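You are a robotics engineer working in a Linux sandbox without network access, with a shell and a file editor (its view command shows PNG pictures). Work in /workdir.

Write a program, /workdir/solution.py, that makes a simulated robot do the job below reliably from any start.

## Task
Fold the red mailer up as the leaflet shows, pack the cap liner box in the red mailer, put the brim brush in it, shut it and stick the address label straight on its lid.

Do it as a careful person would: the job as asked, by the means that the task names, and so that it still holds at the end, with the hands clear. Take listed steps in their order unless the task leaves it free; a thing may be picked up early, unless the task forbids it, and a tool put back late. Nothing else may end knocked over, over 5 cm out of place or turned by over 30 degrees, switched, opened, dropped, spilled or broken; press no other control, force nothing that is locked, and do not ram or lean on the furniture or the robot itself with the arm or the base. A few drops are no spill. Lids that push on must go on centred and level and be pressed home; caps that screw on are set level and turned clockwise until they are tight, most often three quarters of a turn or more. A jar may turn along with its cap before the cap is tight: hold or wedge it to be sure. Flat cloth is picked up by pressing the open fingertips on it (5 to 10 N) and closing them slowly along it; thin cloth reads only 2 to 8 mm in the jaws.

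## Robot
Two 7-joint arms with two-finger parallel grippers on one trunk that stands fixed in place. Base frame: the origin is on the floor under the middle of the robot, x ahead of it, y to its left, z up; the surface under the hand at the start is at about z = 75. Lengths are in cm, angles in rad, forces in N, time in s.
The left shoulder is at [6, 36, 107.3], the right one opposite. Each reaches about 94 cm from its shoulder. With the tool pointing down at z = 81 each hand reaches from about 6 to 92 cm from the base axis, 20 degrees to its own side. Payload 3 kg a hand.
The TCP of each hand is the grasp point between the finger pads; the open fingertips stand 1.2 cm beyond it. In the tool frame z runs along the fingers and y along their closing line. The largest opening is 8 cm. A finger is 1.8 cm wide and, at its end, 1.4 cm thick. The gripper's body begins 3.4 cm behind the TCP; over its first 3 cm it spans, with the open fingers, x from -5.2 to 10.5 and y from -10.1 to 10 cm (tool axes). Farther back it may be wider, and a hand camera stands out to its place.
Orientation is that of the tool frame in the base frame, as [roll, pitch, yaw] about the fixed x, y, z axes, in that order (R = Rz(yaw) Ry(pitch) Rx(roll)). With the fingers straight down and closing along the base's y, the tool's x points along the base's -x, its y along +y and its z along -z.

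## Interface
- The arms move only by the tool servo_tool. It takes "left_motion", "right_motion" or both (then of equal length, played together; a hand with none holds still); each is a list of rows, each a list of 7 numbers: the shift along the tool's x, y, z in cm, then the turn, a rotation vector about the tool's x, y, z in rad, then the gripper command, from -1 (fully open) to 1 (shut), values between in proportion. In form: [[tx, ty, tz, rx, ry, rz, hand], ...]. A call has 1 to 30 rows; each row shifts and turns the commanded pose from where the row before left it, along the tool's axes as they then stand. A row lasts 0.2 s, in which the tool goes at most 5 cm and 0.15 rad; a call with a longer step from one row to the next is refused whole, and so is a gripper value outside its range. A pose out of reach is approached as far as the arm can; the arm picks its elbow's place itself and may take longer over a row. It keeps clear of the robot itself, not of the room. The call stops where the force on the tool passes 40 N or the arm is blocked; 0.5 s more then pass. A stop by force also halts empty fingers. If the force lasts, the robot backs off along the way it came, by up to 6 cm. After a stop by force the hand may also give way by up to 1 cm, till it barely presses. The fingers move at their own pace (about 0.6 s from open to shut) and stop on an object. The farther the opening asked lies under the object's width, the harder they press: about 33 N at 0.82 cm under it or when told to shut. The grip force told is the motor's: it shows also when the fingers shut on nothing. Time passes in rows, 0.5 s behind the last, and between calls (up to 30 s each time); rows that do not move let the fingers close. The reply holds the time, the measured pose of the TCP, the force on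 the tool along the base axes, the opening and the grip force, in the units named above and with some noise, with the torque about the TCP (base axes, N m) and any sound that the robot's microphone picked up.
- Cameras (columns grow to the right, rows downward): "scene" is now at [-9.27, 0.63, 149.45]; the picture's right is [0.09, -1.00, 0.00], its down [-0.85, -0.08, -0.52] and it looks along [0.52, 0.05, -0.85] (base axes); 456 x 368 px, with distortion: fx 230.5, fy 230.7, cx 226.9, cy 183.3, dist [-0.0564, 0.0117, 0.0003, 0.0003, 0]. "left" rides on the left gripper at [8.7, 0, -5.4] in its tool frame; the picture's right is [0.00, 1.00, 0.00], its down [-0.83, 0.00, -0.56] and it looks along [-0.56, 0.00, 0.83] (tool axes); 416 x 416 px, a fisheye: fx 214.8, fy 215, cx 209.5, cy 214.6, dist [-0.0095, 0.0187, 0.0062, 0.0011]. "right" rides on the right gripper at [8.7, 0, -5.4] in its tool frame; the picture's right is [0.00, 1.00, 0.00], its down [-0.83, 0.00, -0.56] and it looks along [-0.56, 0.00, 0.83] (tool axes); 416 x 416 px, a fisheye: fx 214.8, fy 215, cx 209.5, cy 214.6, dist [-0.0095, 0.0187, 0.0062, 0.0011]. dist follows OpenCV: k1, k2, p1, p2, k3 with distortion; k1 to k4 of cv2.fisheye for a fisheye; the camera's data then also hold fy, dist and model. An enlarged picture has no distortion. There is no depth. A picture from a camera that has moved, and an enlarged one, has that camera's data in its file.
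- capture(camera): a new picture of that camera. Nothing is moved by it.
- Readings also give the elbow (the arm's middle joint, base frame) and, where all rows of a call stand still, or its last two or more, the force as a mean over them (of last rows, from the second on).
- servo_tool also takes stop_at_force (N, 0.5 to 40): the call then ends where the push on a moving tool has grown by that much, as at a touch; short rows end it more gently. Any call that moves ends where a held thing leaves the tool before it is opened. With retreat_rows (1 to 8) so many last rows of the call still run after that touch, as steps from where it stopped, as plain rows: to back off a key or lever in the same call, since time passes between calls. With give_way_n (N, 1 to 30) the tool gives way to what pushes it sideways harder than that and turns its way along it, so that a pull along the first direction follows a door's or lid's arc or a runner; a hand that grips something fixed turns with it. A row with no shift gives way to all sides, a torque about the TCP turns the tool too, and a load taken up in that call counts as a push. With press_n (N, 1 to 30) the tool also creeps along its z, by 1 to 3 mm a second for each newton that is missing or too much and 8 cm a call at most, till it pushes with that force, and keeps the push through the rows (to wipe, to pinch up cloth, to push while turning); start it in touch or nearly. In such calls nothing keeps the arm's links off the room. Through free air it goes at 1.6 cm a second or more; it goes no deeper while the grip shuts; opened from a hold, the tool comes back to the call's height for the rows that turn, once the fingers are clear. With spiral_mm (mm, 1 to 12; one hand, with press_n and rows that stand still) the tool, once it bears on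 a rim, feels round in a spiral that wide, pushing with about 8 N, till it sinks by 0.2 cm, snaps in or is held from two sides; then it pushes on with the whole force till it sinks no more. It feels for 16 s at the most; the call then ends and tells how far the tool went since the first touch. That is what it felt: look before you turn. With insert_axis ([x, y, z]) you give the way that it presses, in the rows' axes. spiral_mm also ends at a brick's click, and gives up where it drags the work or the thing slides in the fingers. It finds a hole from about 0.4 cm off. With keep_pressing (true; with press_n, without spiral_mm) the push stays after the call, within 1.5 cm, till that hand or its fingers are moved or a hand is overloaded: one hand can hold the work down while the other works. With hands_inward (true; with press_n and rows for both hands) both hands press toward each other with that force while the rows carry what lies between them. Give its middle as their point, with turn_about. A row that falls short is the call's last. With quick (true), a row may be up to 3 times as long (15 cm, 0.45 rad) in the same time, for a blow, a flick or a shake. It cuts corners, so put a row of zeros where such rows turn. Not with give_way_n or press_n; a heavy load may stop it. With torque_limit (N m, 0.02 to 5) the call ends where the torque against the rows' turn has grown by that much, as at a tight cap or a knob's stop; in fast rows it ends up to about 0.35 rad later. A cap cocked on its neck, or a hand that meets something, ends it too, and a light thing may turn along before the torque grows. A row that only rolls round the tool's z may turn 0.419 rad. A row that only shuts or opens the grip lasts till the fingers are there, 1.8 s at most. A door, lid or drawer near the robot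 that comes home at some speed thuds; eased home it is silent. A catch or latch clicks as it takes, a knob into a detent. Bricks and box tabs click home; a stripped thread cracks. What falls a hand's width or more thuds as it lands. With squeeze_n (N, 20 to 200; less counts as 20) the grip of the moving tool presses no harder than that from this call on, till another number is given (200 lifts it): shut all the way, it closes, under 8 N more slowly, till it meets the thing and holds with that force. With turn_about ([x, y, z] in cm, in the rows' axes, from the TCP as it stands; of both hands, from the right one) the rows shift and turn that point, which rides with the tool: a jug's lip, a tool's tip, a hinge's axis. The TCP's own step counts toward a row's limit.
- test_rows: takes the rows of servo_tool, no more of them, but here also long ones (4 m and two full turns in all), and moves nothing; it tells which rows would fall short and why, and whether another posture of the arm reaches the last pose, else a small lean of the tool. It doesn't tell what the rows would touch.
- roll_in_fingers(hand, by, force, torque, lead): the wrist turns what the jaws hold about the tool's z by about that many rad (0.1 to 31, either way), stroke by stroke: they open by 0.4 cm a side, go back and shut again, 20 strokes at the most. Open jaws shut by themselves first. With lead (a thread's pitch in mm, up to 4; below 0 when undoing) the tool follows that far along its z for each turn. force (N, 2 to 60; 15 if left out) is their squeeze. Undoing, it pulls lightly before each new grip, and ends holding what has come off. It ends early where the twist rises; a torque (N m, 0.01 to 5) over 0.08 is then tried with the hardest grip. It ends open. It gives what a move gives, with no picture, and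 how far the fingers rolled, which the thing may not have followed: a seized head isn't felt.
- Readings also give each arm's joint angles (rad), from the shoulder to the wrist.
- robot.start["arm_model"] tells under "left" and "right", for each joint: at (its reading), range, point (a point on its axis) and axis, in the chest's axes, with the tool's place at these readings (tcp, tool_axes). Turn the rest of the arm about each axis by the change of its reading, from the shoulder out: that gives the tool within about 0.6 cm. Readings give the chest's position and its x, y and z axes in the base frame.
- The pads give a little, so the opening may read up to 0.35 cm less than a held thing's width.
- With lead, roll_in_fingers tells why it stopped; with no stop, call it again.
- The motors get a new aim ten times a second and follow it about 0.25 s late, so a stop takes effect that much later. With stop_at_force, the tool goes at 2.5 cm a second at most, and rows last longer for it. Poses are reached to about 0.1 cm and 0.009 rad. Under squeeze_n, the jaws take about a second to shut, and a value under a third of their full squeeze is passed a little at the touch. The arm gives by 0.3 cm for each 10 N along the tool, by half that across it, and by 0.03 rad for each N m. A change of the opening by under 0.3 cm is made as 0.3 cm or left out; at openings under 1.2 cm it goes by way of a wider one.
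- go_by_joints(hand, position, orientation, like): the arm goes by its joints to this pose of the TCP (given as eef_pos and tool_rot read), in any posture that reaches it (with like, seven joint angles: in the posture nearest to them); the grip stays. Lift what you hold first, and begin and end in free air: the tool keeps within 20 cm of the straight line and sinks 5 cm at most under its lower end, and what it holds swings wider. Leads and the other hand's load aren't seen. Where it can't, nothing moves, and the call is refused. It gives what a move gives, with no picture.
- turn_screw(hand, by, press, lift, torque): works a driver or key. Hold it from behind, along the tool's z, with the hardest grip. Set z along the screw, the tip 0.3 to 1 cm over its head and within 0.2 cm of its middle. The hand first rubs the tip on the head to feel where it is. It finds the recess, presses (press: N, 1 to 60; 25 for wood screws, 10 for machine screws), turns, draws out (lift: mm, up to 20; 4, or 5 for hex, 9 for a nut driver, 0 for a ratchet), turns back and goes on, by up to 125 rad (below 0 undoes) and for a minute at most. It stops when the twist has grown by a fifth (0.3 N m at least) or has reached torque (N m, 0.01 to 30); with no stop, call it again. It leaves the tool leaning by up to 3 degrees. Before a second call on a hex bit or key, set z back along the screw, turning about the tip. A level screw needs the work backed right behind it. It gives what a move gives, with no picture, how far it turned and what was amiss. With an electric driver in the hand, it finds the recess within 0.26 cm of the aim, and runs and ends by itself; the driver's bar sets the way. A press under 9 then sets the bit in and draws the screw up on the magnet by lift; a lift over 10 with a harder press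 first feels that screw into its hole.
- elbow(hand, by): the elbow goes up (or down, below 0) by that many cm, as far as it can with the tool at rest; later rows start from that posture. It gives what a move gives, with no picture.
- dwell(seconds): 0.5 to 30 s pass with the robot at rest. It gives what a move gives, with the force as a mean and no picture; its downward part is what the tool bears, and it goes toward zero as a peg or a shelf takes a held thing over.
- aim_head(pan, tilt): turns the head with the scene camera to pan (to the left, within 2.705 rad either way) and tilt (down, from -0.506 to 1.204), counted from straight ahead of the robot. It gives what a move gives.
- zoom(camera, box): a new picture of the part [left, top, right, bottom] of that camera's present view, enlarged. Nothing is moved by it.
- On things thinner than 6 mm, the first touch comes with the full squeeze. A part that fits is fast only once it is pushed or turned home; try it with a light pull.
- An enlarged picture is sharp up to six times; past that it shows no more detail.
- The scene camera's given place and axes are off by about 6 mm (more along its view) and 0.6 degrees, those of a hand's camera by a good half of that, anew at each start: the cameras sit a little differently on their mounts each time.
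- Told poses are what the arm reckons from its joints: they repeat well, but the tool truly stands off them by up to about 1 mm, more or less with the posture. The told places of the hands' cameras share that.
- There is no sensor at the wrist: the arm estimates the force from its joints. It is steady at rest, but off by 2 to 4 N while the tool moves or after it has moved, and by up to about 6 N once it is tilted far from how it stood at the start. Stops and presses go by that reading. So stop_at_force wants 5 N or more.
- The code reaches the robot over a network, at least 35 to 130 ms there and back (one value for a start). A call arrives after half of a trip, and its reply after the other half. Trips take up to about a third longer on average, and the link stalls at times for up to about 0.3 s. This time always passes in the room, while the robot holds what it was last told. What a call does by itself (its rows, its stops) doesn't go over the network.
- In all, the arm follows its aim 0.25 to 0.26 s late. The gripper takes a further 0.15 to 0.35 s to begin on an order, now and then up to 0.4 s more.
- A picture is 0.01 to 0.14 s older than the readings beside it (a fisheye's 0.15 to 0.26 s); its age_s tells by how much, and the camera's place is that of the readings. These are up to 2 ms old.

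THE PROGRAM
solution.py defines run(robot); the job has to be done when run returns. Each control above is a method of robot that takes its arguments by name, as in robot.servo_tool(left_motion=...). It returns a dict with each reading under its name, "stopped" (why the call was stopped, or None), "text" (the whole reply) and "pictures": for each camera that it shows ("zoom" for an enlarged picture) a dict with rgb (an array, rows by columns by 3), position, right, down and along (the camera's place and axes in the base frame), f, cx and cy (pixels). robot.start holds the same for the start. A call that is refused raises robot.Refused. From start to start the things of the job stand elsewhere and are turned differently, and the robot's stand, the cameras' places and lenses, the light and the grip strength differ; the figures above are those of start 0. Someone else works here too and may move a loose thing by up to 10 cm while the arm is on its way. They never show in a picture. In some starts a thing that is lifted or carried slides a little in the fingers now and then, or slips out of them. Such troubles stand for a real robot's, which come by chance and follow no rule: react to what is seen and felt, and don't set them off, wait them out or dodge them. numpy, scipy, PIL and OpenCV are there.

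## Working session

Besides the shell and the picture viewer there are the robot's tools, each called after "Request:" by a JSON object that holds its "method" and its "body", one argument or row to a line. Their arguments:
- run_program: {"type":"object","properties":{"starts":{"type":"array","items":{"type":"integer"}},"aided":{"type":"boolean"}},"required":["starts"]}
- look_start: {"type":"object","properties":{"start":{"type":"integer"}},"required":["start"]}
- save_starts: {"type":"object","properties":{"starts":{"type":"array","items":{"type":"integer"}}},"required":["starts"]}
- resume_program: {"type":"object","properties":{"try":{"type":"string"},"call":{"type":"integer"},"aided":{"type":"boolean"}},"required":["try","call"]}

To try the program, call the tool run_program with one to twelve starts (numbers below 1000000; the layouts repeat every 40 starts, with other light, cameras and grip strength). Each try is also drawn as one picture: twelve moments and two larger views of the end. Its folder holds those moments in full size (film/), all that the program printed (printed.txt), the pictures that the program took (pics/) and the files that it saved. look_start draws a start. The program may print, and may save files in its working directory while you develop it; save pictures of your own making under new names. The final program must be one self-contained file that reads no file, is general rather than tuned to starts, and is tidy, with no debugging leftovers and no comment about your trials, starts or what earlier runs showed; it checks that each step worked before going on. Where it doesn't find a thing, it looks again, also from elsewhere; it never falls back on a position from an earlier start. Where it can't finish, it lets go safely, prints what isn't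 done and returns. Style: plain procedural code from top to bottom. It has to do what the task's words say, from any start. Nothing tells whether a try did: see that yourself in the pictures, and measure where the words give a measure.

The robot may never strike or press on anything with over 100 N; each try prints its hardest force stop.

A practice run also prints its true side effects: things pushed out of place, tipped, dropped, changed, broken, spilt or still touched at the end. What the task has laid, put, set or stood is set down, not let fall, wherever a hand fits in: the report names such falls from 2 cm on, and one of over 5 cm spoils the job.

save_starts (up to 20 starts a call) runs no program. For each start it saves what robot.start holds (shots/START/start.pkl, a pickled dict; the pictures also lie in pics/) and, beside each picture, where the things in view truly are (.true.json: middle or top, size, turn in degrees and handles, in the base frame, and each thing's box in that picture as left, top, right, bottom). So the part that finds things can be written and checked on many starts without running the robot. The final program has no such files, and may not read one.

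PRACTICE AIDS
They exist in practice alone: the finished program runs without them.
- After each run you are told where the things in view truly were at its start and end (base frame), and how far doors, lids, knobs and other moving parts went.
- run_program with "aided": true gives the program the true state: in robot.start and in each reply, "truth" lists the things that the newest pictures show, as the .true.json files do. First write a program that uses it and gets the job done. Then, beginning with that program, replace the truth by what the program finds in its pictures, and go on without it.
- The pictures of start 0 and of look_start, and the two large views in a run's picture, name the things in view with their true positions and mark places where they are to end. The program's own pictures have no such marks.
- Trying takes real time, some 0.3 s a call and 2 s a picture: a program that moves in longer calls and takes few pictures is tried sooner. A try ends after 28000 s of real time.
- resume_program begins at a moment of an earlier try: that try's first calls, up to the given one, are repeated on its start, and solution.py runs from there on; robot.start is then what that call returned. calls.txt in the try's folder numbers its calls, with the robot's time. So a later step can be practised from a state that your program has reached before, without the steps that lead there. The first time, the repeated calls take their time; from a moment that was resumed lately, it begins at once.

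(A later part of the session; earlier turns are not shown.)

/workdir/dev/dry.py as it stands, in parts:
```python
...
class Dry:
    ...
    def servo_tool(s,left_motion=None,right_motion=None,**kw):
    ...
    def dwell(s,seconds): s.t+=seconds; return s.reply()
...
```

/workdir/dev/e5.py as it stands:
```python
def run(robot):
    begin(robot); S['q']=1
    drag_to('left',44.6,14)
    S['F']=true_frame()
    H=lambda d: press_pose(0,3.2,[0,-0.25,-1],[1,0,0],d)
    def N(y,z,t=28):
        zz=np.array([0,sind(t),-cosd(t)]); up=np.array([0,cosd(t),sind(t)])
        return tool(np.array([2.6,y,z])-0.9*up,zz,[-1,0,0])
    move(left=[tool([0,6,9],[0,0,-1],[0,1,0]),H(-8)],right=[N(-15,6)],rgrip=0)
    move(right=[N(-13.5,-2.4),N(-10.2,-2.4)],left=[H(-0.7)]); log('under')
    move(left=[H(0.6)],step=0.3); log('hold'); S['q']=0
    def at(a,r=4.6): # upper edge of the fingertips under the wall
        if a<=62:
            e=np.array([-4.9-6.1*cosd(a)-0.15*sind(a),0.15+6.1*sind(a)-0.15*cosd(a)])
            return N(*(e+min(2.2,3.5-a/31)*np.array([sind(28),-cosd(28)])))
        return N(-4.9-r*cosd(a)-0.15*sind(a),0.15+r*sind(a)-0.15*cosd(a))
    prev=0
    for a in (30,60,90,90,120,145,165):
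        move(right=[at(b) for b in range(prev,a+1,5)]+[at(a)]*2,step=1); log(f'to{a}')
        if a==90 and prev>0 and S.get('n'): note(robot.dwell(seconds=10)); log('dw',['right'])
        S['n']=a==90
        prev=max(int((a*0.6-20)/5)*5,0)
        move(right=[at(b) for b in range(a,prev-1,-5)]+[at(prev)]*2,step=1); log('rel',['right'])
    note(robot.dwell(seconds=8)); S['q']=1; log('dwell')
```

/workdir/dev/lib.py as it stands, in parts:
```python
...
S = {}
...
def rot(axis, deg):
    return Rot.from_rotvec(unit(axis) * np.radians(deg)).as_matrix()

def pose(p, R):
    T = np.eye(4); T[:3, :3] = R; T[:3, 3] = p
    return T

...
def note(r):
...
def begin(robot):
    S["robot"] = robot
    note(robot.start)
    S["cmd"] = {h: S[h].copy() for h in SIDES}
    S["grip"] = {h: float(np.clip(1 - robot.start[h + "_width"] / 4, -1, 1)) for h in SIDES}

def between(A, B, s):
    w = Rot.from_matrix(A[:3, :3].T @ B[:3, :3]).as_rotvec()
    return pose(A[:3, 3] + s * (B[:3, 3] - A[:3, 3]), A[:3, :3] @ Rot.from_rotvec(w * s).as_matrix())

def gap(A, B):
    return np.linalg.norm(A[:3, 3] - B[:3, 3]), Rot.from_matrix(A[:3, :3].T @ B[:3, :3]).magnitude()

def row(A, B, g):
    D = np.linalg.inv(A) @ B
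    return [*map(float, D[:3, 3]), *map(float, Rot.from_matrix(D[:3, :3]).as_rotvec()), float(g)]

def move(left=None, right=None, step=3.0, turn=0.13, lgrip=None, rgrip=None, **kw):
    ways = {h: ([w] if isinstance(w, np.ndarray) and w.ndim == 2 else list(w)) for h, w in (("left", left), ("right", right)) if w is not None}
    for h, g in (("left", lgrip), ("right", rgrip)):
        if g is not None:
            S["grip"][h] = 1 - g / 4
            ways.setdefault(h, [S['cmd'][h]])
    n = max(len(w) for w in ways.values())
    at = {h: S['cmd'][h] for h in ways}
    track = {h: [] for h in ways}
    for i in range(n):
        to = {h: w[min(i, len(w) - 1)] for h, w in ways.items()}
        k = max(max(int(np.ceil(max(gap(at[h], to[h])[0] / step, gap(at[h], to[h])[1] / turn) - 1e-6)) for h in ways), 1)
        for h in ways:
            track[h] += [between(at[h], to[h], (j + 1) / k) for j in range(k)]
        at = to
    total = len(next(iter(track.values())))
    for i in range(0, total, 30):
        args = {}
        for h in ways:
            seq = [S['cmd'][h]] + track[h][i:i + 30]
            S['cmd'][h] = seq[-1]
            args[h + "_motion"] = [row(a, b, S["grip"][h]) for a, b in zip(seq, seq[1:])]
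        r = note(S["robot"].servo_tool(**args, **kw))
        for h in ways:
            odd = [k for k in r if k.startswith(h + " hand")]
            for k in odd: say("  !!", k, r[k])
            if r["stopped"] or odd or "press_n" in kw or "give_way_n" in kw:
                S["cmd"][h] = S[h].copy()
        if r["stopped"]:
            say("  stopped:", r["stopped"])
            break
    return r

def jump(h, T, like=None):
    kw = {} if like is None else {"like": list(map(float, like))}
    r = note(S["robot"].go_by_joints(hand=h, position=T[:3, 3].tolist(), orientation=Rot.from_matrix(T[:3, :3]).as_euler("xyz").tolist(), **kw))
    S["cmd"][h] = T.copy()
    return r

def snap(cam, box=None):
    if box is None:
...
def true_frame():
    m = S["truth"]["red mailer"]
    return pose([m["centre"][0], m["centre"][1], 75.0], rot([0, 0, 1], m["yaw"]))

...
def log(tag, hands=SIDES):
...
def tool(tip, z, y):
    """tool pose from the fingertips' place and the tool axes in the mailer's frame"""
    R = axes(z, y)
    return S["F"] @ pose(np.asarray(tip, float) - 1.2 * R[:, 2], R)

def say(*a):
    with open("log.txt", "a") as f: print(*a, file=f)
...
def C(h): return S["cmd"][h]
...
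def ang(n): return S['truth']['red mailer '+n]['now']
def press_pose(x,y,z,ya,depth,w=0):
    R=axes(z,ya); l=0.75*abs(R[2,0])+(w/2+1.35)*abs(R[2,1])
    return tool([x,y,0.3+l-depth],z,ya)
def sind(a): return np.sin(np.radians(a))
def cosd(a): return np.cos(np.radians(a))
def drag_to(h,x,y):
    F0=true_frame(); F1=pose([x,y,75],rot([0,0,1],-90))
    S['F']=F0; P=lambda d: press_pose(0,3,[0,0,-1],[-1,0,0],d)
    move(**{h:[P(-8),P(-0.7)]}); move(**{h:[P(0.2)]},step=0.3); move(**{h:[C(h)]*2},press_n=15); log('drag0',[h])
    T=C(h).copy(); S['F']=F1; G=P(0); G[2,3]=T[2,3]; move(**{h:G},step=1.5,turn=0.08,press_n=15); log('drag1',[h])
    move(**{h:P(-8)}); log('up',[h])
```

```bash
cd /workdir/dev; sed -i "s/press_pose(0,3.2,\[0,-0.25,-1\]/press_pose(-1.5,3.2,[0,-0.33,-1]/; s/np.array(\[2.6,y,z\])/np.array([4.5,y,z])/" e5.py; ./mk e5.py; ./dr
```

```text
 1:27.6/55/5.6  2:31.3/51/4.7  3:31.6/51/4.7 drag0 | 4:31.9/41/4.7 drag1 | 5:30.9/11/7.4 up | 6:3.2/51/5.8  7:14.9/54/5.8  8:11.4/54/-2.6 under | 9:11.0/54/-2.6 hold | 10:9.4/54/-2.1 to30 | 11:9.4/54/-2.1 rel | 12:6.7/53/-2.1 to60 | 13:6.7/53/-0.5 rel | 14:4.3/53/-0.5 to90 | 15:4.3/53/1.0 rel | 16:4.3/53/1.0 to90 |dw | 17:4.3/53/1.0 rel | 18:2.4/54/1.0 to120 | 19:2.4/54/2.1 rel | 20:1.6/54/2.1 to145 | 21:1.6/54/2.1 rel | 22:1.5/54/1.3 to165 | 23:1.5/54/1.3 rel |dwell |
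```

Request:
{"method": "run_program", "body": {
  "starts": [12],
  "aided": true
}}

```text
start 12: the program ran to its end; ended at 93 s after 25 calls; force stops 1, the hardest at 40 N; side effects: parcel is still touched; parcel front is still touched; picture: runs/022_start12/film.png
truly, at the start (base frame, cm): red mailer middle [54.5, 14.4, 75.1], turned -91.0 degrees; cap liner box middle [55.7, -20.3, 76.6], turned -74.0 degrees; red mailer inside top [54.9, 14.4, 75.3], turned -91.0 degrees; brim brush middle [48.5, -22.3, 76.7], turned -74.0 degrees; address label middle [66.3, -17.4, 83.3], turned -74.0 degrees; label feeder middle [70.2, -16.3, 79.5], turned -74.0 degrees; parcel board middle [61.0, -18.8, 75.4], turned -74.0 degrees; red mailer left front ear middle [46.9, 24.7, 75.1], turned to -0.0 degrees (shut 90.0, open 0.0); red mailer front wall middle [46.6, 14.6, 75.1], turned to 0.0 degrees (shut 90.0, open 0.0); cap brush middle [70.9, -42.8, 76.6], turned -62.0 degrees; red mailer left outer wall middle [54.8, 25.8, 75.1], turned to -0.0 degrees (shut 90.0, open 0.0); red mailer left wall top middle [54.8, 29.2, 75.1], turned to -0.0 degrees (shut 90.0, open 0.0); red mailer left inner wall middle [54.9, 32.5, 75.1], turned to -0.0 degrees (shut 90.0, open 0.0); red mailer left back ear middle [62.5, 24.4, 75.1], turned to 0.0 degrees (shut 90.0, open 0.0); red mailer right front ear middle [46.5, 4.4, 75.1], turned to -0.0 degrees (shut 90.0, open 0.0); red mailer back wall middle [62.5, 14.2, 75.1], turned to -0.0 degrees (shut 90.0, open 0.0)
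truly, at the end (base frame, cm): red mailer middle [48.5, 14.0, 75.1], turned -86.0 degrees; cap liner box middle [55.7, -20.3, 76.6], turned -74.0 degrees; red mailer inside top [48.9, 14.0, 75.3], turned -86.0 degrees; brim brush middle [48.5, -22.3, 76.7], turned -74.0 degrees; address label middle [66.3, -17.4, 83.3], turned -74.0 degrees; red mailer front wall middle [41.8, 13.6, 77.5], turned to 52.5 degrees (shut 90.0, open 0.0); red mailer back wall middle [56.4, 14.5, 75.5], turned to 7.4 degrees (shut 90.0, open 0.0); red mailer right front ear middle [42.5, 3.5, 77.4], turned to -0.5 degrees (shut 90.0, open 0.0); red mailer left outer wall middle [47.8, 25.4, 75.2], turned to 0.8 degrees (shut 90.0, open 0.0); red mailer left back ear middle [55.6, 24.6, 75.5], turned to 0.1 degrees (shut 90.0, open 0.0); red mailer left front ear middle [41.2, 23.7, 77.4], turned to -0.9 degrees (shut 90.0, open 0.0); red mailer right back ear middle [56.9, 4.3, 75.5], turned to 0.1 degrees (shut 90.0, open 0.0); red mailer right outer wall middle [49.2, 2.6, 75.2], turned to 0.7 degrees (shut 90.0, open 0.0); red mailer left wall top middle [47.6, 28.7, 75.2], turned to -0.0 degrees (shut 90.0, open 0.0); red mailer lid middle [64.1, 14.9, 76.5], turned to 0.0 degrees (shut 90.0, open 0.0); red mailer right wall top middle [49.4, -0.8, 75.2], turned to -0.0 degrees (shut 90.0, open 0.0)
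truly, parts that move: red mailer left front ear turns from 90 (shut) to 0 (open) degrees: -0 at the start, -1.2 to 0.2 on the way, -0.9 at the end; red mailer front wall turns from 90 (shut) to 0 (open) degrees: 0 at the start, 0 to 69.5 on the way, 52.5 at the end; red mailer left outer wall turns from 90 (shut) to 0 (open) degrees: -0 at the start, -0 to 3.1 on the way, 0.8 at the end; red mailer left wall top turns from 90 (shut) to 0 (open) degrees: -0 at the start, -0 to -0 on the way, -0 at the end; red mailer left inner wall turns from 90 (shut) to 0 (open) degrees: -0 at the start, -0 to -0 on the way, -0 at the end; red mailer left back ear turns from 90 (shut) to 0 (open) degrees: 0 at the start, 0 to 0.1 on the way, 0.1 at the end; red mailer right front ear turns from 90 (shut) to 0 (open) degrees: -0 at the start, -0.7 to 0.1 on the way, -0.5 at the end; red mailer back wall turns from 90 (shut) to 0 (open) degrees: -0 at the start, -0 to 25.1 on the way, 7.4 at the end
```

```bash
/workdir/last
```

```text
/workdir/runs/022_start12
[drag0] t=5.1 L tip[0.05, 3.06, 0.31] f[-2.2, -2.3, 14.4] w8.0 q[0.3, 0.6, 0.1, 2.1, -0.2, 0.4, 0.5] @[54.6, 14.4, 75.1] -91.0 t0 
[drag1] t=7.2 L tip[0.06, 3.37, 0.32] f[0.3, 6.3, 12.5] w8.0 q[0.4, 0.4, 0.1, 2.4, -0.2, 0.2, 0.6] @[46.5, 14.1, 75.2] -91.0 t0 
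  stopped: stopped in row 1 (left hand): the force on the tool passed its limit at 40 N (the readings are from after the stop); the commanded pose is now the measured one
[up] t=7.9 L tip[0.08, 3.36, 0.33] f[1.3, -0.2, 2.8] w8.0 q[0.4, 0.4, 0.1, 2.4, -0.2, 0.3, 0.6] @[46.5, 14.1, 75.1] -91.0 t0 
[under] t=17.4 L tip[-1.55, 3.14, 1.35] f[1.4, 0.7, 0.6] w8.0 q[-0.4, 0.7, 0.7, 2.2, -0.5, 0.8, -2.5] R tip[4.49, -10.98, -2.74] f[1.8, -1.4, -2.4] w0.0 q[1.7, 0.8, -0.6, 2.2, -0.6, 0.1, 1.9] @[46.5, 14.1, 75.2] -91.0 t0 
[hold] t=19.0 L tip[-1.52, 3.2, 0.57] f[-2.2, -2.8, 17.6] w8.0 q[-0.3, 0.7, 0.7, 2.2, -0.5, 0.8, -2.4] R tip[4.51, -11.04, -2.74] f[0.6, -1.8, -3.3] w0.0 q[1.7, 0.8, -0.6, 2.2, -0.6, 0.1, 1.9] @[46.5, 14.1, 75.1] -91.0 t0 
[to30] t=21.4 L tip[-1.52, 3.53, 0.65] f[-2.3, 2.4, 16.8] w8.0 R tip[4.53, -10.37, 0.76] f[6.2, -10.2, -2.4] w0.0 @[46.8, 14.0, 75.7] -91.0 t7 F=9 B=7 Lo=1 Ro=1
[rel] t=23.8 R tip[4.53, -10.79, -2.35] f[3.0, -1.4, -1.9] w0.0 @[46.8, 14.0, 75.1] -91.0 t0 F=1 Lo=1 Ro=1
[to60] t=27.4 L tip[-1.54, 3.75, 0.64] f[-2.4, 8.0, 14.3] w8.0 R tip[4.44, -8.39, 3.69] f[3.4, -5.8, -2.1] w0.0 @[47.0, 14.0, 75.6] -90.0 t6 F=43 B=6 Lo=1 Ro=1
[rel] t=30.4 R tip[4.52, -10.64, -0.76] f[1.8, 0.0, -1.8] w0.0 @[46.9, 14.0, 75.1] -90.0 t0 F=20 Lo=1 Ro=1
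[to90] t=34.6 L tip[-1.5, 3.64, 0.73] f[-0.7, 4.1, 19.3] w7.98 R tip[4.47, -6.09, 4.34] f[1.7, -6.9, -2.5] w0.0 @[47.0, 14.0, 76.4] -90.0 t15 F=51 B=15 Lo=3 Ro=2
[rel] t=38.2 R tip[4.51, -10.1, 0.74] f[3.1, 0.5, -1.4] w0.0 @[46.8, 14.0, 75.1] -90.0 t0 F=26 Lo=1 Ro=1
[to90] t=41.7 L tip[-1.48, 3.62, 0.78] f[-0.3, 3.1, 19.1] w7.98 R tip[4.47, -5.99, 4.34] f[1.8, -5.4, -4.0] w0.0 @[47.0, 14.0, 76.4] -90.0 t15 F=51 B=15 Lo=3 Ro=2
[dw] t=52.3 R tip[4.47, -5.99, 4.35] f[2.0, -5.6, -3.5] w0.0 @[47.0, 14.0, 76.4] -90.0 t15 F=50 B=15 Lo=3 Ro=3
[rel] t=55.9 R tip[4.49, -10.03, 0.74] f[1.3, 0.7, -2.9] w0.0 @[46.8, 14.0, 75.1] -90.0 t0 F=27 B=3 Lo=1 Ro=1
[to120] t=60.7 L tip[-1.45, 3.86, 1.14] f[0.7, 9.8, 25.1] w7.98 R tip[4.37, -4.23, 3.8] f[2.6, -16.6, -3.7] w0.0 @[47.4, 13.9, 77.2] -90.0 t25 F=49 B=25 Lo=3 Ro=3
[rel] t=64.7 R tip[4.51, -8.95, 2.71] f[2.8, -1.6, -1.4] w0.0 @[46.9, 14.0, 75.5] -90.0 t4 F=39 B=8 Lo=1 Ro=1
[to145] t=69.6 L tip[-1.7, 4.38, 1.0] f[-2.6, 22.3, 16.3] w7.98 R tip[4.38, -3.22, 2.57] f[7.5, -29.1, -0.1] w0.0 @[48.3, 14.1, 76.7] -87.0 t19 F=60 B=19 LFe=-1 RFe=-1 Lo=3 Ro=3
[rel] t=74.0 R tip[4.51, -7.82, 3.82] f[0.9, -2.1, -4.0] w0.0 @[47.4, 13.9, 75.6] -87.0 t5 F=46 B=8 LFe=-1 Lo=1 Ro=1
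[to165] t=79.3 L tip[-1.58, 4.22, 0.96] f[-0.3, 17.5, 18.4] w7.98 R tip[4.24, -2.4, 1.09] f[4.7, -25.7, -2.0] w0.0 @[49.2, 14.0, 76.0] -86.0 t10 F=70 B=10 LFe=-1 RFe=-1 Lo=2 Ro=2
[rel] t=84.1 R tip[4.5, -7.06, 4.14] f[1.9, 0.0, -3.0] w0.0 @[48.5, 14.0, 75.1] -86.0 t0 F=52 B=7 LFe=-1 RFe=-0 Lo=1 Ro=1
[dwell] t=92.7 L tip[-1.48, 3.53, 0.55] f[-0.5, 3.8, 13.1] w7.98 q[-0.3, 0.7, 0.7, 2.2, -0.5, 0.8, -2.4] R tip[4.51, -7.06, 4.15] f[2.4, -0.3, -3.0] w0.0 q[1.7, 0.6, -0.7, 2.3, -0.4, 0.2, 1.6] @[48.5, 14.0, 75.1] -86.0 t0 F=52 B=7 LFe=-1 RFe=-0 Lo=1 Ro=1
03:59:50
```

```bash
cd /workdir/dev; python3 - <<'E'
s=open('lib.py').read()
a=s.index("def move(");b=s.index("def jump(")
s=s[:a]+'''def move(left=None, right=None, step=3.0, turn=0.13, lgrip=None, rgrip=None, **kw):
    """ways: a pose, or a list of poses or (pose, opening) pairs"""
    ways = {}
    for h, w, g in (("left", left, lgrip), ("right", right, rgrip)):
        if g is not None:
            S["grip"][h] = 1 - g / 4
            if w is None: w = S["cmd"][h]
        if w is not None:
            w = w if isinstance(w, list) else [w]
            ways[h] = []; g = S["grip"][h]
            for p in w:
                if isinstance(p, tuple): p, g = p[0], 1 - p[1] / 4
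                ways[h].append((p, g))
    n = max(len(w) for w in ways.values())
    at = {h: (S['cmd'][h], S['grip'][h]) for h in ways}
    track = {h: [] for h in ways}
    for i in range(n):
        to = {h: w[min(i, len(w) - 1)] for h, w in ways.items()}
        k = max(max(int(np.ceil(max(gap(at[h][0], to[h][0])[0] / step, gap(at[h][0], to[h][0])[1] / turn) - 1e-6)) for h in ways), 1)
        for h in ways:
            track[h] += [(between(at[h][0], to[h][0], (j + 1) / k), at[h][1] + (to[h][1] - at[h][1]) * (j + 1) / k) for j in range(k)]
        at = to
    total = len(next(iter(track.values())))
    for i in range(0, total, 30):
        args = {}
        for h in ways:
            seq = [(S['cmd'][h], 0)] + track[h][i:i + 30]
            S['cmd'][h], S['grip'][h] = seq[-1]
            args[h + "_motion"] = [row(a[0], b[0], np.clip(b[1], -1, 1)) for a, b in zip(seq, seq[1:])]
        r = note(S["robot"].servo_tool(**args, **kw))
        for h in ways:
            odd = [k for k in r if k.startswith(h + " hand")]
            for k in odd: say("  !!", k, r[k][:90])
            if r["stopped"] or odd or "press_n" in kw or "give_way_n" in kw:
                S["cmd"][h] = S[h].copy()
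        if r["stopped"]:
            say("  stopped:", r["stopped"][:75])
            break
    return r

'''+s[b:]
a=s.index("def drag_to(")
s=s[:a]+'''def up(T,d):
    T=T.copy(); T[2,3]+=d; return T
def along(T,d):
    T=T.copy(); T[:3,3]+=d*T[:3,2]; return T
def shift(T,v):
    T=T.copy(); T[:3,3]+=S['F'][:3,:3]@np.array(v,float); return T
def lift_off(h,d=8):
    move(**{h:[up(C(h),0.4),up(C(h),0.9),up(C(h),1.8),up(C(h),d)]})
def drag_to(h,x,y):
    F0=true_frame(); F1=pose([x,y,75],rot([0,0,1],-90))
    S['F']=F0; P=lambda d: press_pose(0,3,[0,0,-1],[-1,0,0],d)
    move(**{h:[P(-8),P(-0.7)]}); move(**{h:[P(0.2)]},step=0.3); move(**{h:[C(h)]*2},press_n=15); log('drag0',[h])
    T=C(h).copy(); S['F']=F1; G=P(0); G[2,3]=T[2,3]; move(**{h:G},step=0.6,turn=0.05,press_n=15); log('drag1',[h])
    lift_off(h)
def W(a,r,x,off=0,t=None):  # tool along a front wall at angle a, tips r from the hinge; camera to the right
    t=90-a if t is None else t
    zz=np.array([0,sind(t),-cosd(t)]); u=np.array([0,cosd(t),sind(t)])
    return tool(np.array([x,-4.9-r*cosd(a),0.15+r*sind(a)])+off*u,zz,-u)
'''
open('lib.py','w').write(s)
E
cat > e6.py <<'E'
def front():
    S['F']=true_frame()
    H=lambda d: press_pose(-6.0,4.3,[0.3,0,-1],[0,1,0],d)
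    def at(a):
        w=np.interp(a,[0,30,60],[5.6,3.6,1.6])
        return along(W(a,6.1,4.5,w/2-0.15,30),np.interp(a,[30,60],[2.0,2.5])),w
    out=shift(at(0)[0],[0,-2.5,0])
    move(right=up(out,8),left=H(-8),lgrip=8,rgrip=5.6)
    move(right=[out,at(-3)],left=[H(-0.7)])
    move(left=[H(0.7)],step=0.3); log('hold')
    move(right=[at(b) for b in range(0,66,5)],step=1); log('to65')
    move(right=[W(62,3.6,4.5)]*3,rgrip=0); log('pinch')
    lift_off('left'); move(left=tool([-18,3,14],[0.25,0,-1],[0,1,0])); log('free')
def run(robot):
    begin(robot)
    drag_to('left',46.4,14)
    front()
    prev=60
    for a in (90,110,130):
        move(right=[W(b,3.6,4.5) for b in range(prev,a+1,5)],step=1); log(f'to{a}',['right'])
        prev=int(0.75*(a-16)/5)*5+5
        move(right=[W(b,3.6,4.5) for b in range(a,prev-1,-5)],step=1); log('back',['right'])
        move(right=[C('right')]*2,rgrip=4); log('open',['right'])
        if a<130: move(right=[C('right')]*2,rgrip=0)
    note(robot.dwell(seconds=8)); log('dwell')
E
./mk e6.py; ./dr
```

```text
 1:27.6/55/5.6  2:31.3/51/4.7  3:31.6/51/4.7 drag0 | 4:31.8/51/4.7 drag1 | 5:30.5/11/5.1  6:6.0/54/7.3  7:6.8/11/-1.0  8:6.8/54/-1.0 hold | 9:3.9/51/-0.7 to65 | 10:4.2/51/2.3 pinch | 11:4.4/54/2.7  12:8.7/54/3.2 free | 13:10.4/54/2.8 to90 | 14:10.4/54/2.8 back | 15:17.1/54/2.8 open | 16:17.1/54/2.8  17:10.4/54/2.8 to110 | 18:10.4/54/4.9 back | 19:12.3/54/5.9 open | 20:12.3/54/5.9  21:10.4/54/0.6 to130 | 22:10.4/54/0.6 back | 23:10.4/54/8.4 open |dwell |
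```

Request:
{"method": "run_program", "body": {
  "starts": [12],
  "aided": true
}}

```text
start 12: the program ran to its end; ended at 56 s after 24 calls; force stops 1, the hardest at 40 N; side effects: none; picture: runs/023_start12/film.png
truly, at the start (base frame, cm): red mailer middle [54.5, 14.4, 75.1], turned -91.0 degrees; cap liner box middle [55.7, -20.3, 76.6], turned -74.0 degrees; red mailer inside top [54.9, 14.4, 75.3], turned -91.0 degrees; brim brush middle [48.5, -22.3, 76.7], turned -74.0 degrees; address label middle [66.3, -17.4, 83.3], turned -74.0 degrees; label feeder middle [70.2, -16.3, 79.5], turned -74.0 degrees; parcel board middle [61.0, -18.8, 75.4], turned -74.0 degrees; red mailer left front ear middle [46.9, 24.7, 75.1], turned to -0.0 degrees (shut 90.0, open 0.0); red mailer front wall middle [46.6, 14.6, 75.1], turned to 0.0 degrees (shut 90.0, open 0.0); cap brush middle [70.9, -42.8, 76.6], turned -62.0 degrees; red mailer left outer wall middle [54.8, 25.8, 75.1], turned to -0.0 degrees (shut 90.0, open 0.0); red mailer left wall top middle [54.8, 29.2, 75.1], turned to -0.0 degrees (shut 90.0, open 0.0); red mailer left inner wall middle [54.9, 32.5, 75.1], turned to -0.0 degrees (shut 90.0, open 0.0); red mailer left back ear middle [62.5, 24.4, 75.1], turned to 0.0 degrees (shut 90.0, open 0.0); red mailer right front ear middle [46.5, 4.4, 75.1], turned to -0.0 degrees (shut 90.0, open 0.0); red mailer back wall middle [62.5, 14.2, 75.1], turned to -0.0 degrees (shut 90.0, open 0.0)
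truly, at the end (base frame, cm): red mailer middle [54.0, 13.9, 75.2], turned -90.0 degrees; cap liner box middle [55.7, -20.3, 76.6], turned -74.0 degrees; red mailer inside top [54.4, 13.9, 75.3], turned -90.0 degrees; brim brush middle [48.5, -22.3, 76.7], turned -74.0 degrees; address label middle [66.3, -17.4, 83.3], turned -74.0 degrees; red mailer front wall middle [46.5, 13.9, 76.7], turned to 31.8 degrees (shut 90.0, open 0.0); red mailer right front ear middle [46.6, 3.8, 76.7], turned to 0.0 degrees (shut 90.0, open 0.0); red mailer right outer wall middle [54.0, 2.5, 75.2], turned to 0.0 degrees (shut 90.0, open 0.0); red mailer left front ear middle [46.6, 24.0, 76.7], turned to 1.0 degrees (shut 90.0, open 0.0); red mailer left inner wall middle [53.9, 32.0, 75.2], turned to -0.0 degrees (shut 90.0, open 0.0); red mailer left wall top middle [53.9, 28.7, 75.2], turned to -0.0 degrees (shut 90.0, open 0.0); red mailer right wall top middle [54.0, -0.9, 75.2], turned to 0.0 degrees (shut 90.0, open 0.0); red mailer left outer wall middle [53.9, 25.3, 75.2], turned to 0.0 degrees (shut 90.0, open 0.0); red mailer right inner wall middle [54.0, -4.2, 75.2], turned to 0.0 degrees (shut 90.0, open 0.0); red mailer back wall middle [61.9, 13.9, 75.2], turned to -0.5 degrees (shut 90.0, open 0.0); red mailer left back ear middle [61.7, 24.1, 75.3], turned to 1.2 degrees (shut 90.0, open 0.0)
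truly, parts that move: red mailer left front ear turns from 90 (shut) to 0 (open) degrees: -0 at the start, -0 to 1 on the way, 1 at the end; red mailer front wall turns from 90 (shut) to 0 (open) degrees: 0 at the start, 0 to 86.4 on the way, 31.8 at the end; red mailer left outer wall turns from 90 (shut) to 0 (open) degrees: -0 at the start, -0 to 0.8 on the way, 0 at the end; red mailer left wall top turns from 90 (shut) to 0 (open) degrees: -0 at the start, -0 to -0 on the way, -0 at the end; red mailer left inner wall turns from 90 (shut) to 0 (open) degrees: -0 at the start, -0 to -0 on the way, -0 at the end; red mailer left back ear turns from 90 (shut) to 0 (open) degrees: 0 at the start, 0 to 1.4 on the way, 1.2 at the end; red mailer right front ear turns from 90 (shut) to 0 (open) degrees: -0 at the start, -0 to -0 on the way, 0 at the end; red mailer back wall turns from 90 (shut) to 0 (open) degrees: -0 at the start, -0.6 to 0.1 on the way, -0.5 at the end
```

```bash
/workdir/last
```

```text
/workdir/runs/023_start12
[drag0] t=5.1 L tip[0.01, 3.06, 0.31] f[-2.5, -2.8, 14.1] w7.98 @[54.5, 14.4, 75.1] -91.0 t0 
  stopped: stopped in row 14 (left hand): the force on the tool passed its limit at 40
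[drag1] t=8.9 L tip[0.12, 3.38, 0.32] f[1.0, 1.9, 2.0] w8.0 @[47.6, 14.1, 75.1] -90.0 t0 
[hold] t=17.8 L tip[-6.05, 4.3, 0.52] f[0.6, -5.3, 19.6] w8.0 R tip[4.48, -7.71, -0.49] f[-0.1, -1.7, -2.6] w5.59 @[47.6, 14.1, 75.2] -90.0 t0 
[to65] t=21.1 L tip[-6.09, 4.57, 0.55] f[-0.5, 2.8, 17.2] w7.98 R tip[4.42, -6.05, 4.22] f[5.0, -9.2, 4.1] w1.63 @[48.1, 14.1, 75.1] -89.0 t0 F=59 Lw=1 LFe=1 LBe=1 Lo=1
[pinch] t=22.3 L tip[-6.09, 4.57, 0.55] f[-0.5, 2.7, 16.9] w7.98 R tip[4.42, -6.71, 3.83] f[3.7, -2.2, 7.7] w0.3 @[48.1, 14.1, 75.1] -89.0 t0 F=59 Lw=1 LFe=1 LBe=1 Lo=1
[free] t=25.7 L tip[-18.05, 2.98, 14.0] f[0.8, 0.3, -0.1] w8.0 R tip[4.33, -6.64, 3.85] f[0.4, -0.7, 4.0] w0.28 @[48.2, 14.1, 75.1] -90.0 t0 F=58 LFe=1 Lo=1
[to90] t=27.7 R tip[4.36, -4.68, 4.49] f[2.5, 1.4, 10.2] w0.28 @[48.1, 14.1, 75.1] -90.0 t0 F=86 LFe=1 Lo=1
[back] t=29.7 R tip[4.3, -6.67, 3.81] f[-0.1, -3.0, 6.8] w0.28 @[48.3, 14.0, 75.1] -91.0 t0 F=57 LFe=1 Lo=1
[open] t=31.5 R tip[4.31, -6.64, 3.83] f[1.8, -2.0, -1.2] w3.98 @[48.3, 14.0, 75.2] -90.0 t0 F=42 LFe=1 Lo=1
[to110] t=35.6 R tip[4.5, -3.63, 3.74] f[2.6, 1.6, 1.2] w0.87 @[53.2, 13.8, 75.2] -90.0 t0 F=40 LFe=1
  stopped: stopped in row 4 (right hand): the held thing left the tool; the commanded 
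[back] t=36.8 R tip[4.51, -4.32, 3.73] f[1.4, 0.5, -0.4] w0.0 @[54.0, 13.9, 75.2] -90.0 t0 F=32 B=-1 LFe=1
[open] t=38.2 R tip[4.52, -4.31, 3.73] f[0.7, 0.1, -2.0] w4.0 @[54.0, 13.9, 75.2] -90.0 t0 F=32 B=-1 LFe=1
[to130] t=43.3 R tip[4.51, -2.54, 2.94] f[4.3, -0.9, -0.8] w0.0 @[54.1, 13.9, 75.2] -90.0 t0 F=30 B=-1 LFe=1
[back] t=45.7 R tip[4.46, -4.92, 3.77] f[0.8, 0.5, -0.9] w0.0 @[54.0, 13.9, 75.2] -90.0 t0 F=32 B=-0 LFe=1 LBe=1
[open] t=47.1 R tip[4.44, -4.89, 3.78] f[0.3, -0.2, -2.1] w4.0 @[54.0, 13.9, 75.2] -90.0 t0 F=32 B=-0 LFe=1 LBe=1
[dwell] t=55.6 L tip[-18.03, 2.99, 14.02] f[0.8, 0.3, 0.7] w8.0 R tip[4.44, -4.89, 3.78] f[0.3, -0.2, -2.2] w4.0 @[54.0, 13.9, 75.2] -90.0 t0 F=32 B=-0 LFe=1 LBe=1
04:10:50
```

```bash
cd /workdir/dev; cat > e7.py <<'E'
def run(robot):
    begin(robot); S['grip']['right']=1
    S['F']=pose([47.6,14.1,75],rot([0,0,1],-90))
    move(right=[W(b,3.6,4.5) for b in range(65,131,5)],step=1); log('to130',['right'])
    note(robot.dwell(seconds=3)); log('dw',['right'])
    for a in (110,95,80):
        move(right=[W(a,3.6,4.5)],step=1,turn=0.08); log(f'back{a}',['right'])
    move(right=[C('right')]*2,rgrip=8); log('open',['right'])
    move(right=along(C('right'),-8)); log('out',['right'])
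    note(robot.dwell(seconds=20)); log('dwell',['right'])
E
./mk e7.py; cat /workdir/runs/023_start12/calls.txt | head -14 | tr '\n' ';'
```

```text
1 3.0 s servo_tool;2 4.2 s servo_tool;3 5.1 s servo_tool;4 8.9 s servo_tool;5 10.7 s servo_tool;6 14.7 s servo_tool;7 16.2 s servo_tool;8 17.8 s servo_tool;9 21.1 s servo_tool;10 22.3 s servo_tool;11 24.1 s servo_tool;12 25.7 s servo_tool;13 27.7 s servo_tool;14 29.7 s servo_tool;
```

Request:
{"method": "resume_program", "body": {
  "try": "023_start12",
  "call": 12,
  "aided": true
}}

```text
start 12: the program ran to its end; ended at 61 s after 8 calls; force stops 1, the hardest at 40 N; side effects: none; picture: runs/024_start12/film.png
truly, at the start (base frame, cm): red mailer middle [54.5, 14.4, 75.1], turned -91.0 degrees; cap liner box middle [55.7, -20.3, 76.6], turned -74.0 degrees; red mailer inside top [54.9, 14.4, 75.3], turned -91.0 degrees; brim brush middle [48.5, -22.3, 76.7], turned -74.0 degrees; address label middle [66.3, -17.4, 83.3], turned -74.0 degrees; label feeder middle [70.2, -16.3, 79.5], turned -74.0 degrees; parcel board middle [61.0, -18.8, 75.4], turned -74.0 degrees; red mailer left front ear middle [46.9, 24.7, 75.1], turned to -0.0 degrees (shut 90.0, open 0.0); red mailer front wall middle [46.6, 14.6, 75.1], turned to 0.0 degrees (shut 90.0, open 0.0); cap brush middle [70.9, -42.8, 76.6], turned -62.0 degrees; red mailer left outer wall middle [54.8, 25.8, 75.1], turned to -0.0 degrees (shut 90.0, open 0.0); red mailer left wall top middle [54.8, 29.2, 75.1], turned to -0.0 degrees (shut 90.0, open 0.0); red mailer left inner wall middle [54.9, 32.5, 75.1], turned to -0.0 degrees (shut 90.0, open 0.0); red mailer left back ear middle [62.5, 24.4, 75.1], turned to 0.0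 degrees (shut 90.0, open 0.0); red mailer right front ear middle [46.5, 4.4, 75.1], turned to -0.0 degrees (shut 90.0, open 0.0); red mailer back wall middle [62.5, 14.2, 75.1], turned to -0.0 degrees (shut 90.0, open 0.0)
truly, at the end (base frame, cm): red mailer middle [47.6, 13.9, 75.2], turned -90.0 degrees; cap liner box middle [55.7, -20.3, 76.6], turned -74.0 degrees; red mailer inside top [48.0, 13.9, 75.3], turned -90.0 degrees; brim brush middle [48.5, -22.3, 76.7], turned -74.0 degrees; address label middle [66.3, -17.4, 83.3], turned -74.0 degrees; red mailer front wall middle [42.0, 13.9, 78.1], turned to 75.7 degrees (shut 90.0, open 0.0); red mailer right front ear middle [42.0, 3.8, 78.0], turned to -0.0 degrees (shut 90.0, open 0.0); red mailer left inner wall middle [47.7, 32.0, 75.2], turned to 0.0 degrees (shut 90.0, open 0.0); red mailer right outer wall middle [47.6, 2.5, 75.2], turned to 0.1 degrees (shut 90.0, open 0.0); red mailer left wall top middle [47.7, 28.7, 75.2], turned to 0.0 degrees (shut 90.0, open 0.0); red mailer left outer wall middle [47.7, 25.3, 75.2], turned to -0.0 degrees (shut 90.0, open 0.0); red mailer left front ear middle [42.0, 24.1, 78.0], turned to -0.0 degrees (shut 90.0, open 0.0); red mailer right wall top middle [47.6, -0.9, 75.2], turned to -0.0 degrees (shut 90.0, open 0.0); red mailer left back ear middle [55.5, 24.0, 75.2], turned to 1.4 degrees (shut 90.0, open 0.0); red mailer right inner wall middle [47.6, -4.2, 75.2], turned to -0.0 degrees (shut 90.0, open 0.0); red mailer back wall middle [55.6, 13.9, 75.2], turned to -0.0 degrees (shut 90.0, open 0.0)
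truly, parts that move: red mailer left front ear turns from 90 (shut) to 0 (open) degrees: -0 at the start, -0 to 1 on the way, -0 at the end; red mailer front wall turns from 90 (shut) to 0 (open) degrees: 0 at the start, 0 to 134.2 on the way, 75.7 at the end; red mailer left outer wall turns from 90 (shut) to 0 (open) degrees: -0 at the start, -0 to 0.8 on the way, -0 at the end; red mailer left wall top turns from 90 (shut) to 0 (open) degrees: -0 at the start, -0 to -0 on the way, 0 at the end; red mailer left inner wall turns from 90 (shut) to 0 (open) degrees: -0 at the start, -0 to -0 on the way, 0 at the end; red mailer left back ear turns from 90 (shut) to 0 (open) degrees: 0 at the start, 0 to 1.4 on the way, 1.4 at the end; red mailer right front ear turns from 90 (shut) to 0 (open) degrees: -0 at the start, -0 to -0 on the way, -0 at the end; red mailer back wall turns from 90 (shut) to 0 (open) degrees: -0 at the start, -0 to -0 on the way, -0 at the end
```

```bash
/workdir/last
```

```text
/workdir/runs/024_start12
[to130] t=29.1 R tip[4.53, -2.13, 3.26] f[3.2, 3.5, 14.9] w0.3 @[47.3, 13.9, 75.1] -90.0 t0 F=134
[dw] t=32.7 R tip[4.52, -2.14, 3.22] f[1.1, 5.8, 14.9] w0.3 @[47.3, 13.9, 75.1] -90.0 t0 F=134
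[back110] t=34.2 R tip[4.51, -3.28, 4.04] f[3.4, 1.6, 16.7] w0.32 @[47.3, 13.9, 75.2] -90.0 t0 F=116
[back95] t=35.6 R tip[4.49, -4.36, 4.41] f[6.7, -0.8, 23.5] w0.32 @[47.3, 13.9, 75.2] -90.0 t0 F=101
[back80] t=37.0 R tip[4.49, -5.56, 4.47] f[8.7, -6.1, 28.3] w0.3 @[47.3, 13.9, 75.2] -90.0 t0 F=84
[open] t=39.3 R tip[4.5, -5.52, 4.43] f[1.4, 1.1, -1.4] w7.98 @[47.6, 13.9, 75.2] -90.0 t0 F=76
[out] t=40.5 R tip[4.68, -6.79, 11.06] f[2.0, 0.3, -2.8] w7.98 @[47.6, 13.9, 75.2] -90.0 t0 F=76 LBe=1
[dwell] t=61.0 R tip[4.66, -6.82, 11.13] f[0.8, -1.0, -2.9] w7.98 @[47.6, 13.9, 75.2] -90.0 t0 F=76 LBe=1
04:13:44
```

```bash
cd /workdir/dev; cat >> lib.py <<'E'
def crease(a0,top,r,x):
    def Q(a,t,w): return W(a,r,x,0,t),w
    way=[(W(a,r,x),0) for a in np.linspace(a0,125,8)]
    for s in np.linspace(0,1,8)[1:]:
        a=125+(top-125)*s; t=-35+30*s; g=a-90+t
        w=0.5+(6.1-r)*sind(g)+1.0*s
        T=shift(W(a,r,x,w/2,t),0.15*np.array([0,-sind(a),-cosd(a)]))
        way.append((T,w))
    move(right=way+[way[-1]]*5,step=1); log(f'crease{top}',['right'])
    out=[(shift(W(a,r+(top-a)*0.03,x,w/2+0.5,-5),0.15*np.array([0,-sind(a),-cosd(a)])),w+1) for a in np.linspace(top,top-50,6)]
    move(right=out+[up(out[-1][0],5)],step=0.7); log('rel',['right'])
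def repinch(r,x):
    S['F']=true_frame(); a=ang('front wall')
    move(right=[W(a,8.5,x),W(a,r,x)],rgrip=3); move(right=[C('right')]*2,rgrip=0); log('pinch',['right'])
    return a
E
cat > e7.py <<'E'
def run(robot):
    begin(robot); S['grip']['right']=1
    S['F']=pose([47.9,14.1,75],rot([0,0,1],-90))
    crease(65,145,3.6,4.5)
    a=repinch(4.2,4.5)
    crease(a,165,4.2,4.5)
    for b in (75,60,45):
        a=repinch(4.2,4.5)
        move(right=[W(c,4.2,4.5) for c in np.linspace(a,b,6)]+[W(b,4.2,4.5)]*5,step=1); log(f'back{b}',['right'])
        move(right=[W(c,4.2,4.5) for c in np.linspace(b,a-8,6)],step=1)
        move(right=[C('right')]*2,rgrip=5);  move(right=along(C('right'),-4)); log('open',['right'])
E
./mk e7.py
```

```text
(no output)
```

Request:
{"method": "resume_program", "body": {
  "try": "023_start12",
  "call": 12,
  "aided": true
}}

```text
start 12: the program ran to its end; ended at 81 s after 24 calls; force stops 1, the hardest at 40 N; side effects: none; picture: runs/025_start12/film.png
truly, at the start (base frame, cm): red mailer middle [54.5, 14.4, 75.1], turned -91.0 degrees; cap liner box middle [55.7, -20.3, 76.6], turned -74.0 degrees; red mailer inside top [54.9, 14.4, 75.3], turned -91.0 degrees; brim brush middle [48.5, -22.3, 76.7], turned -74.0 degrees; address label middle [66.3, -17.4, 83.3], turned -74.0 degrees; label feeder middle [70.2, -16.3, 79.5], turned -74.0 degrees; parcel board middle [61.0, -18.8, 75.4], turned -74.0 degrees; red mailer left front ear middle [46.9, 24.7, 75.1], turned to -0.0 degrees (shut 90.0, open 0.0); red mailer front wall middle [46.6, 14.6, 75.1], turned to 0.0 degrees (shut 90.0, open 0.0); cap brush middle [70.9, -42.8, 76.6], turned -62.0 degrees; red mailer left outer wall middle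 [54.8, 25.8, 75.1], turned to -0.0 degrees (shut 90.0, open 0.0); red mailer left wall top middle [54.8, 29.2, 75.1], turned to -0.0 degrees (shut 90.0, open 0.0); red mailer left inner wall middle [54.9, 32.5, 75.1], turned to -0.0 degrees (shut 90.0, open 0.0); red mailer left back ear middle [62.5, 24.4, 75.1], turned to 0.0 degrees (shut 90.0, open 0.0); red mailer right front ear middle [46.5, 4.4, 75.1], turned to -0.0 degrees (shut 90.0, open 0.0); red mailer back wall middle [62.5, 14.2, 75.1], turned to -0.0 degrees (shut 90.0, open 0.0)
truly, at the end (base frame, cm): red mailer middle [59.9, 14.8, 75.2], turned -81.0 degrees; cap liner box middle [55.7, -20.3, 76.6], turned -74.0 degrees; red mailer inside top [60.3, 14.9, 75.3], turned -81.0 degrees; brim brush middle [48.5, -22.3, 76.7], turned -74.0 degrees; address label middle [66.3, -17.4, 83.3], turned -74.0 degrees; red mailer front wall middle [53.1, 13.8, 77.4], turned to 47.6 degrees (shut 90.0, open 0.0); red mailer right front ear middle [54.7, 3.8, 77.3], turned to 0.0 degrees (shut 90.0, open 0.0); red mailer right outer wall middle [61.6, 3.5, 75.2], turned to 0.0 degrees (shut 90.0, open 0.0); red mailer left front ear middle [51.6, 23.8, 77.3], turned to 0.7 degrees (shut 90.0, open 0.0); red mailer left inner wall middle [57.2, 32.7, 75.2], turned to 0.1 degrees (shut 90.0, open 0.0); red mailer left wall top middle [57.7, 29.4, 75.2], turned to 0.1 degrees (shut 90.0, open 0.0); red mailer right wall top middle [62.1, 0.2, 75.2], turned to -0.0 degrees (shut 90.0, open 0.0); red mailer left outer wall middle [58.2, 26.1, 75.2], turned to 0.1 degrees (shut 90.0, open 0.0); red mailer right inner wall middle [62.6, -3.1, 75.2], turned to -0.0 degrees (shut 90.0, open 0.0); red mailer back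 wall middle [67.8, 16.0, 75.1], turned to 0.0 degrees (shut 90.0, open 0.0); red mailer right back ear middle [69.2, 6.0, 75.2], turned to 0.2 degrees (shut 90.0, open 0.0)
truly, parts that move: red mailer left front ear turns from 90 (shut) to 0 (open) degrees: -0 at the start, -0 to 1 on the way, 0.7 at the end; red mailer front wall turns from 90 (shut) to 0 (open) degrees: 0 at the start, 0 to 75.2 on the way, 47.6 at the end; red mailer left outer wall turns from 90 (shut) to 0 (open) degrees: -0 at the start, -0 to 0.7 on the way, 0.1 at the end; red mailer left wall top turns from 90 (shut) to 0 (open) degrees: -0 at the start, -0 to 0.1 on the way, 0.1 at the end; red mailer left inner wall turns from 90 (shut) to 0 (open) degrees: -0 at the start, -0 to 0.1 on the way, 0.1 at the end; red mailer left back ear turns from 90 (shut) to 0 (open) degrees: 0 at the start, 0 to 0 on the way, 0 at the end; red mailer right front ear turns from 90 (shut) to 0 (open) degrees: -0 at the start, -0 to -0 on the way, 0 at the end; red mailer back wall turns from 90 (shut) to 0 (open) degrees: -0 at the start, -0.2 to -0 on the way, 0 at the end
```

```bash
/workdir/last
```

```text
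/workdir/runs/025_start12
[crease145] t=31.7 R tip[4.65, -0.28, 1.65] f[1.7, 1.2, -2.1] w3.38 @[53.0, 14.0, 75.2] -88.0 t0 F=61 LFe=1
[rel] t=36.0 R tip[4.62, -2.3, 9.47] f[1.5, 1.5, -2.1] w4.37 @[53.2, 14.0, 75.2] -88.0 t0 F=61 LFe=1
[pinch] t=39.4 R tip[4.62, -6.84, 3.32] f[1.7, 1.2, 0.3] w0.3 @[53.0, 14.0, 75.1] -88.0 t0 F=61 LFe=1
[crease165] t=45.4 R tip[4.65, 0.77, 0.77] f[0.0, 0.8, 0.7] w3.31 @[60.1, 14.8, 75.2] -81.0 t0 F=48 LFe=1
[rel] t=49.9 R tip[4.65, -0.34, 9.54] f[2.8, 0.0, -2.5] w4.32 @[60.5, 14.8, 75.2] -82.0 t0 F=51 LFe=1
[pinch] t=53.5 R tip[4.65, -7.4, 3.0] f[1.2, -0.3, 2.0] w0.3 @[60.4, 14.7, 75.2] -82.0 t0 F=51 LFe=1
[back75] t=56.2 R tip[4.6, -5.98, 3.71] f[1.4, 0.0, 1.6] w0.3 @[60.4, 14.8, 75.2] -82.0 t0 F=75 LFe=1
[open] t=61.3 R tip[4.73, -10.81, 5.08] f[2.3, -1.1, -0.6] w4.99 @[60.3, 14.7, 75.2] -82.0 t0 F=48 LFe=1
[pinch] t=63.8 R tip[4.66, -7.62, 2.79] f[2.0, 0.3, 1.8] w0.3 @[60.1, 14.7, 75.2] -82.0 t0 F=47 LFe=1
[back60] t=66.6 R tip[4.66, -6.93, 3.32] f[0.8, -0.8, 2.0] w0.3 @[60.1, 14.6, 75.2] -82.0 t0 F=60 LFe=1
  stopped: stopped in row 6 (right hand): the force on the tool passed its limit at 40
[open] t=71.2 R tip[4.66, -10.32, 5.83] f[1.8, -0.2, -3.1] w5.04 @[60.1, 14.7, 75.2] -82.0 t0 F=48 LFe=1
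[pinch] t=74.0 R tip[4.39, -7.72, 3.22] f[0.9, -0.7, 0.4] w0.3 @[60.1, 14.7, 75.2] -82.0 t0 F=48 LFe=1
[back45] t=76.9 R tip[4.41, -7.88, 3.16] f[0.7, -1.2, 0.5] w0.3 @[60.0, 14.7, 75.2] -82.0 t0 F=46 LFe=1
[open] t=81.4 R tip[4.4, -11.23, 5.35] f[2.9, -0.9, -1.8] w5.01 @[59.9, 14.8, 75.2] -81.0 t0 F=48 LFe=1
04:17:34
```

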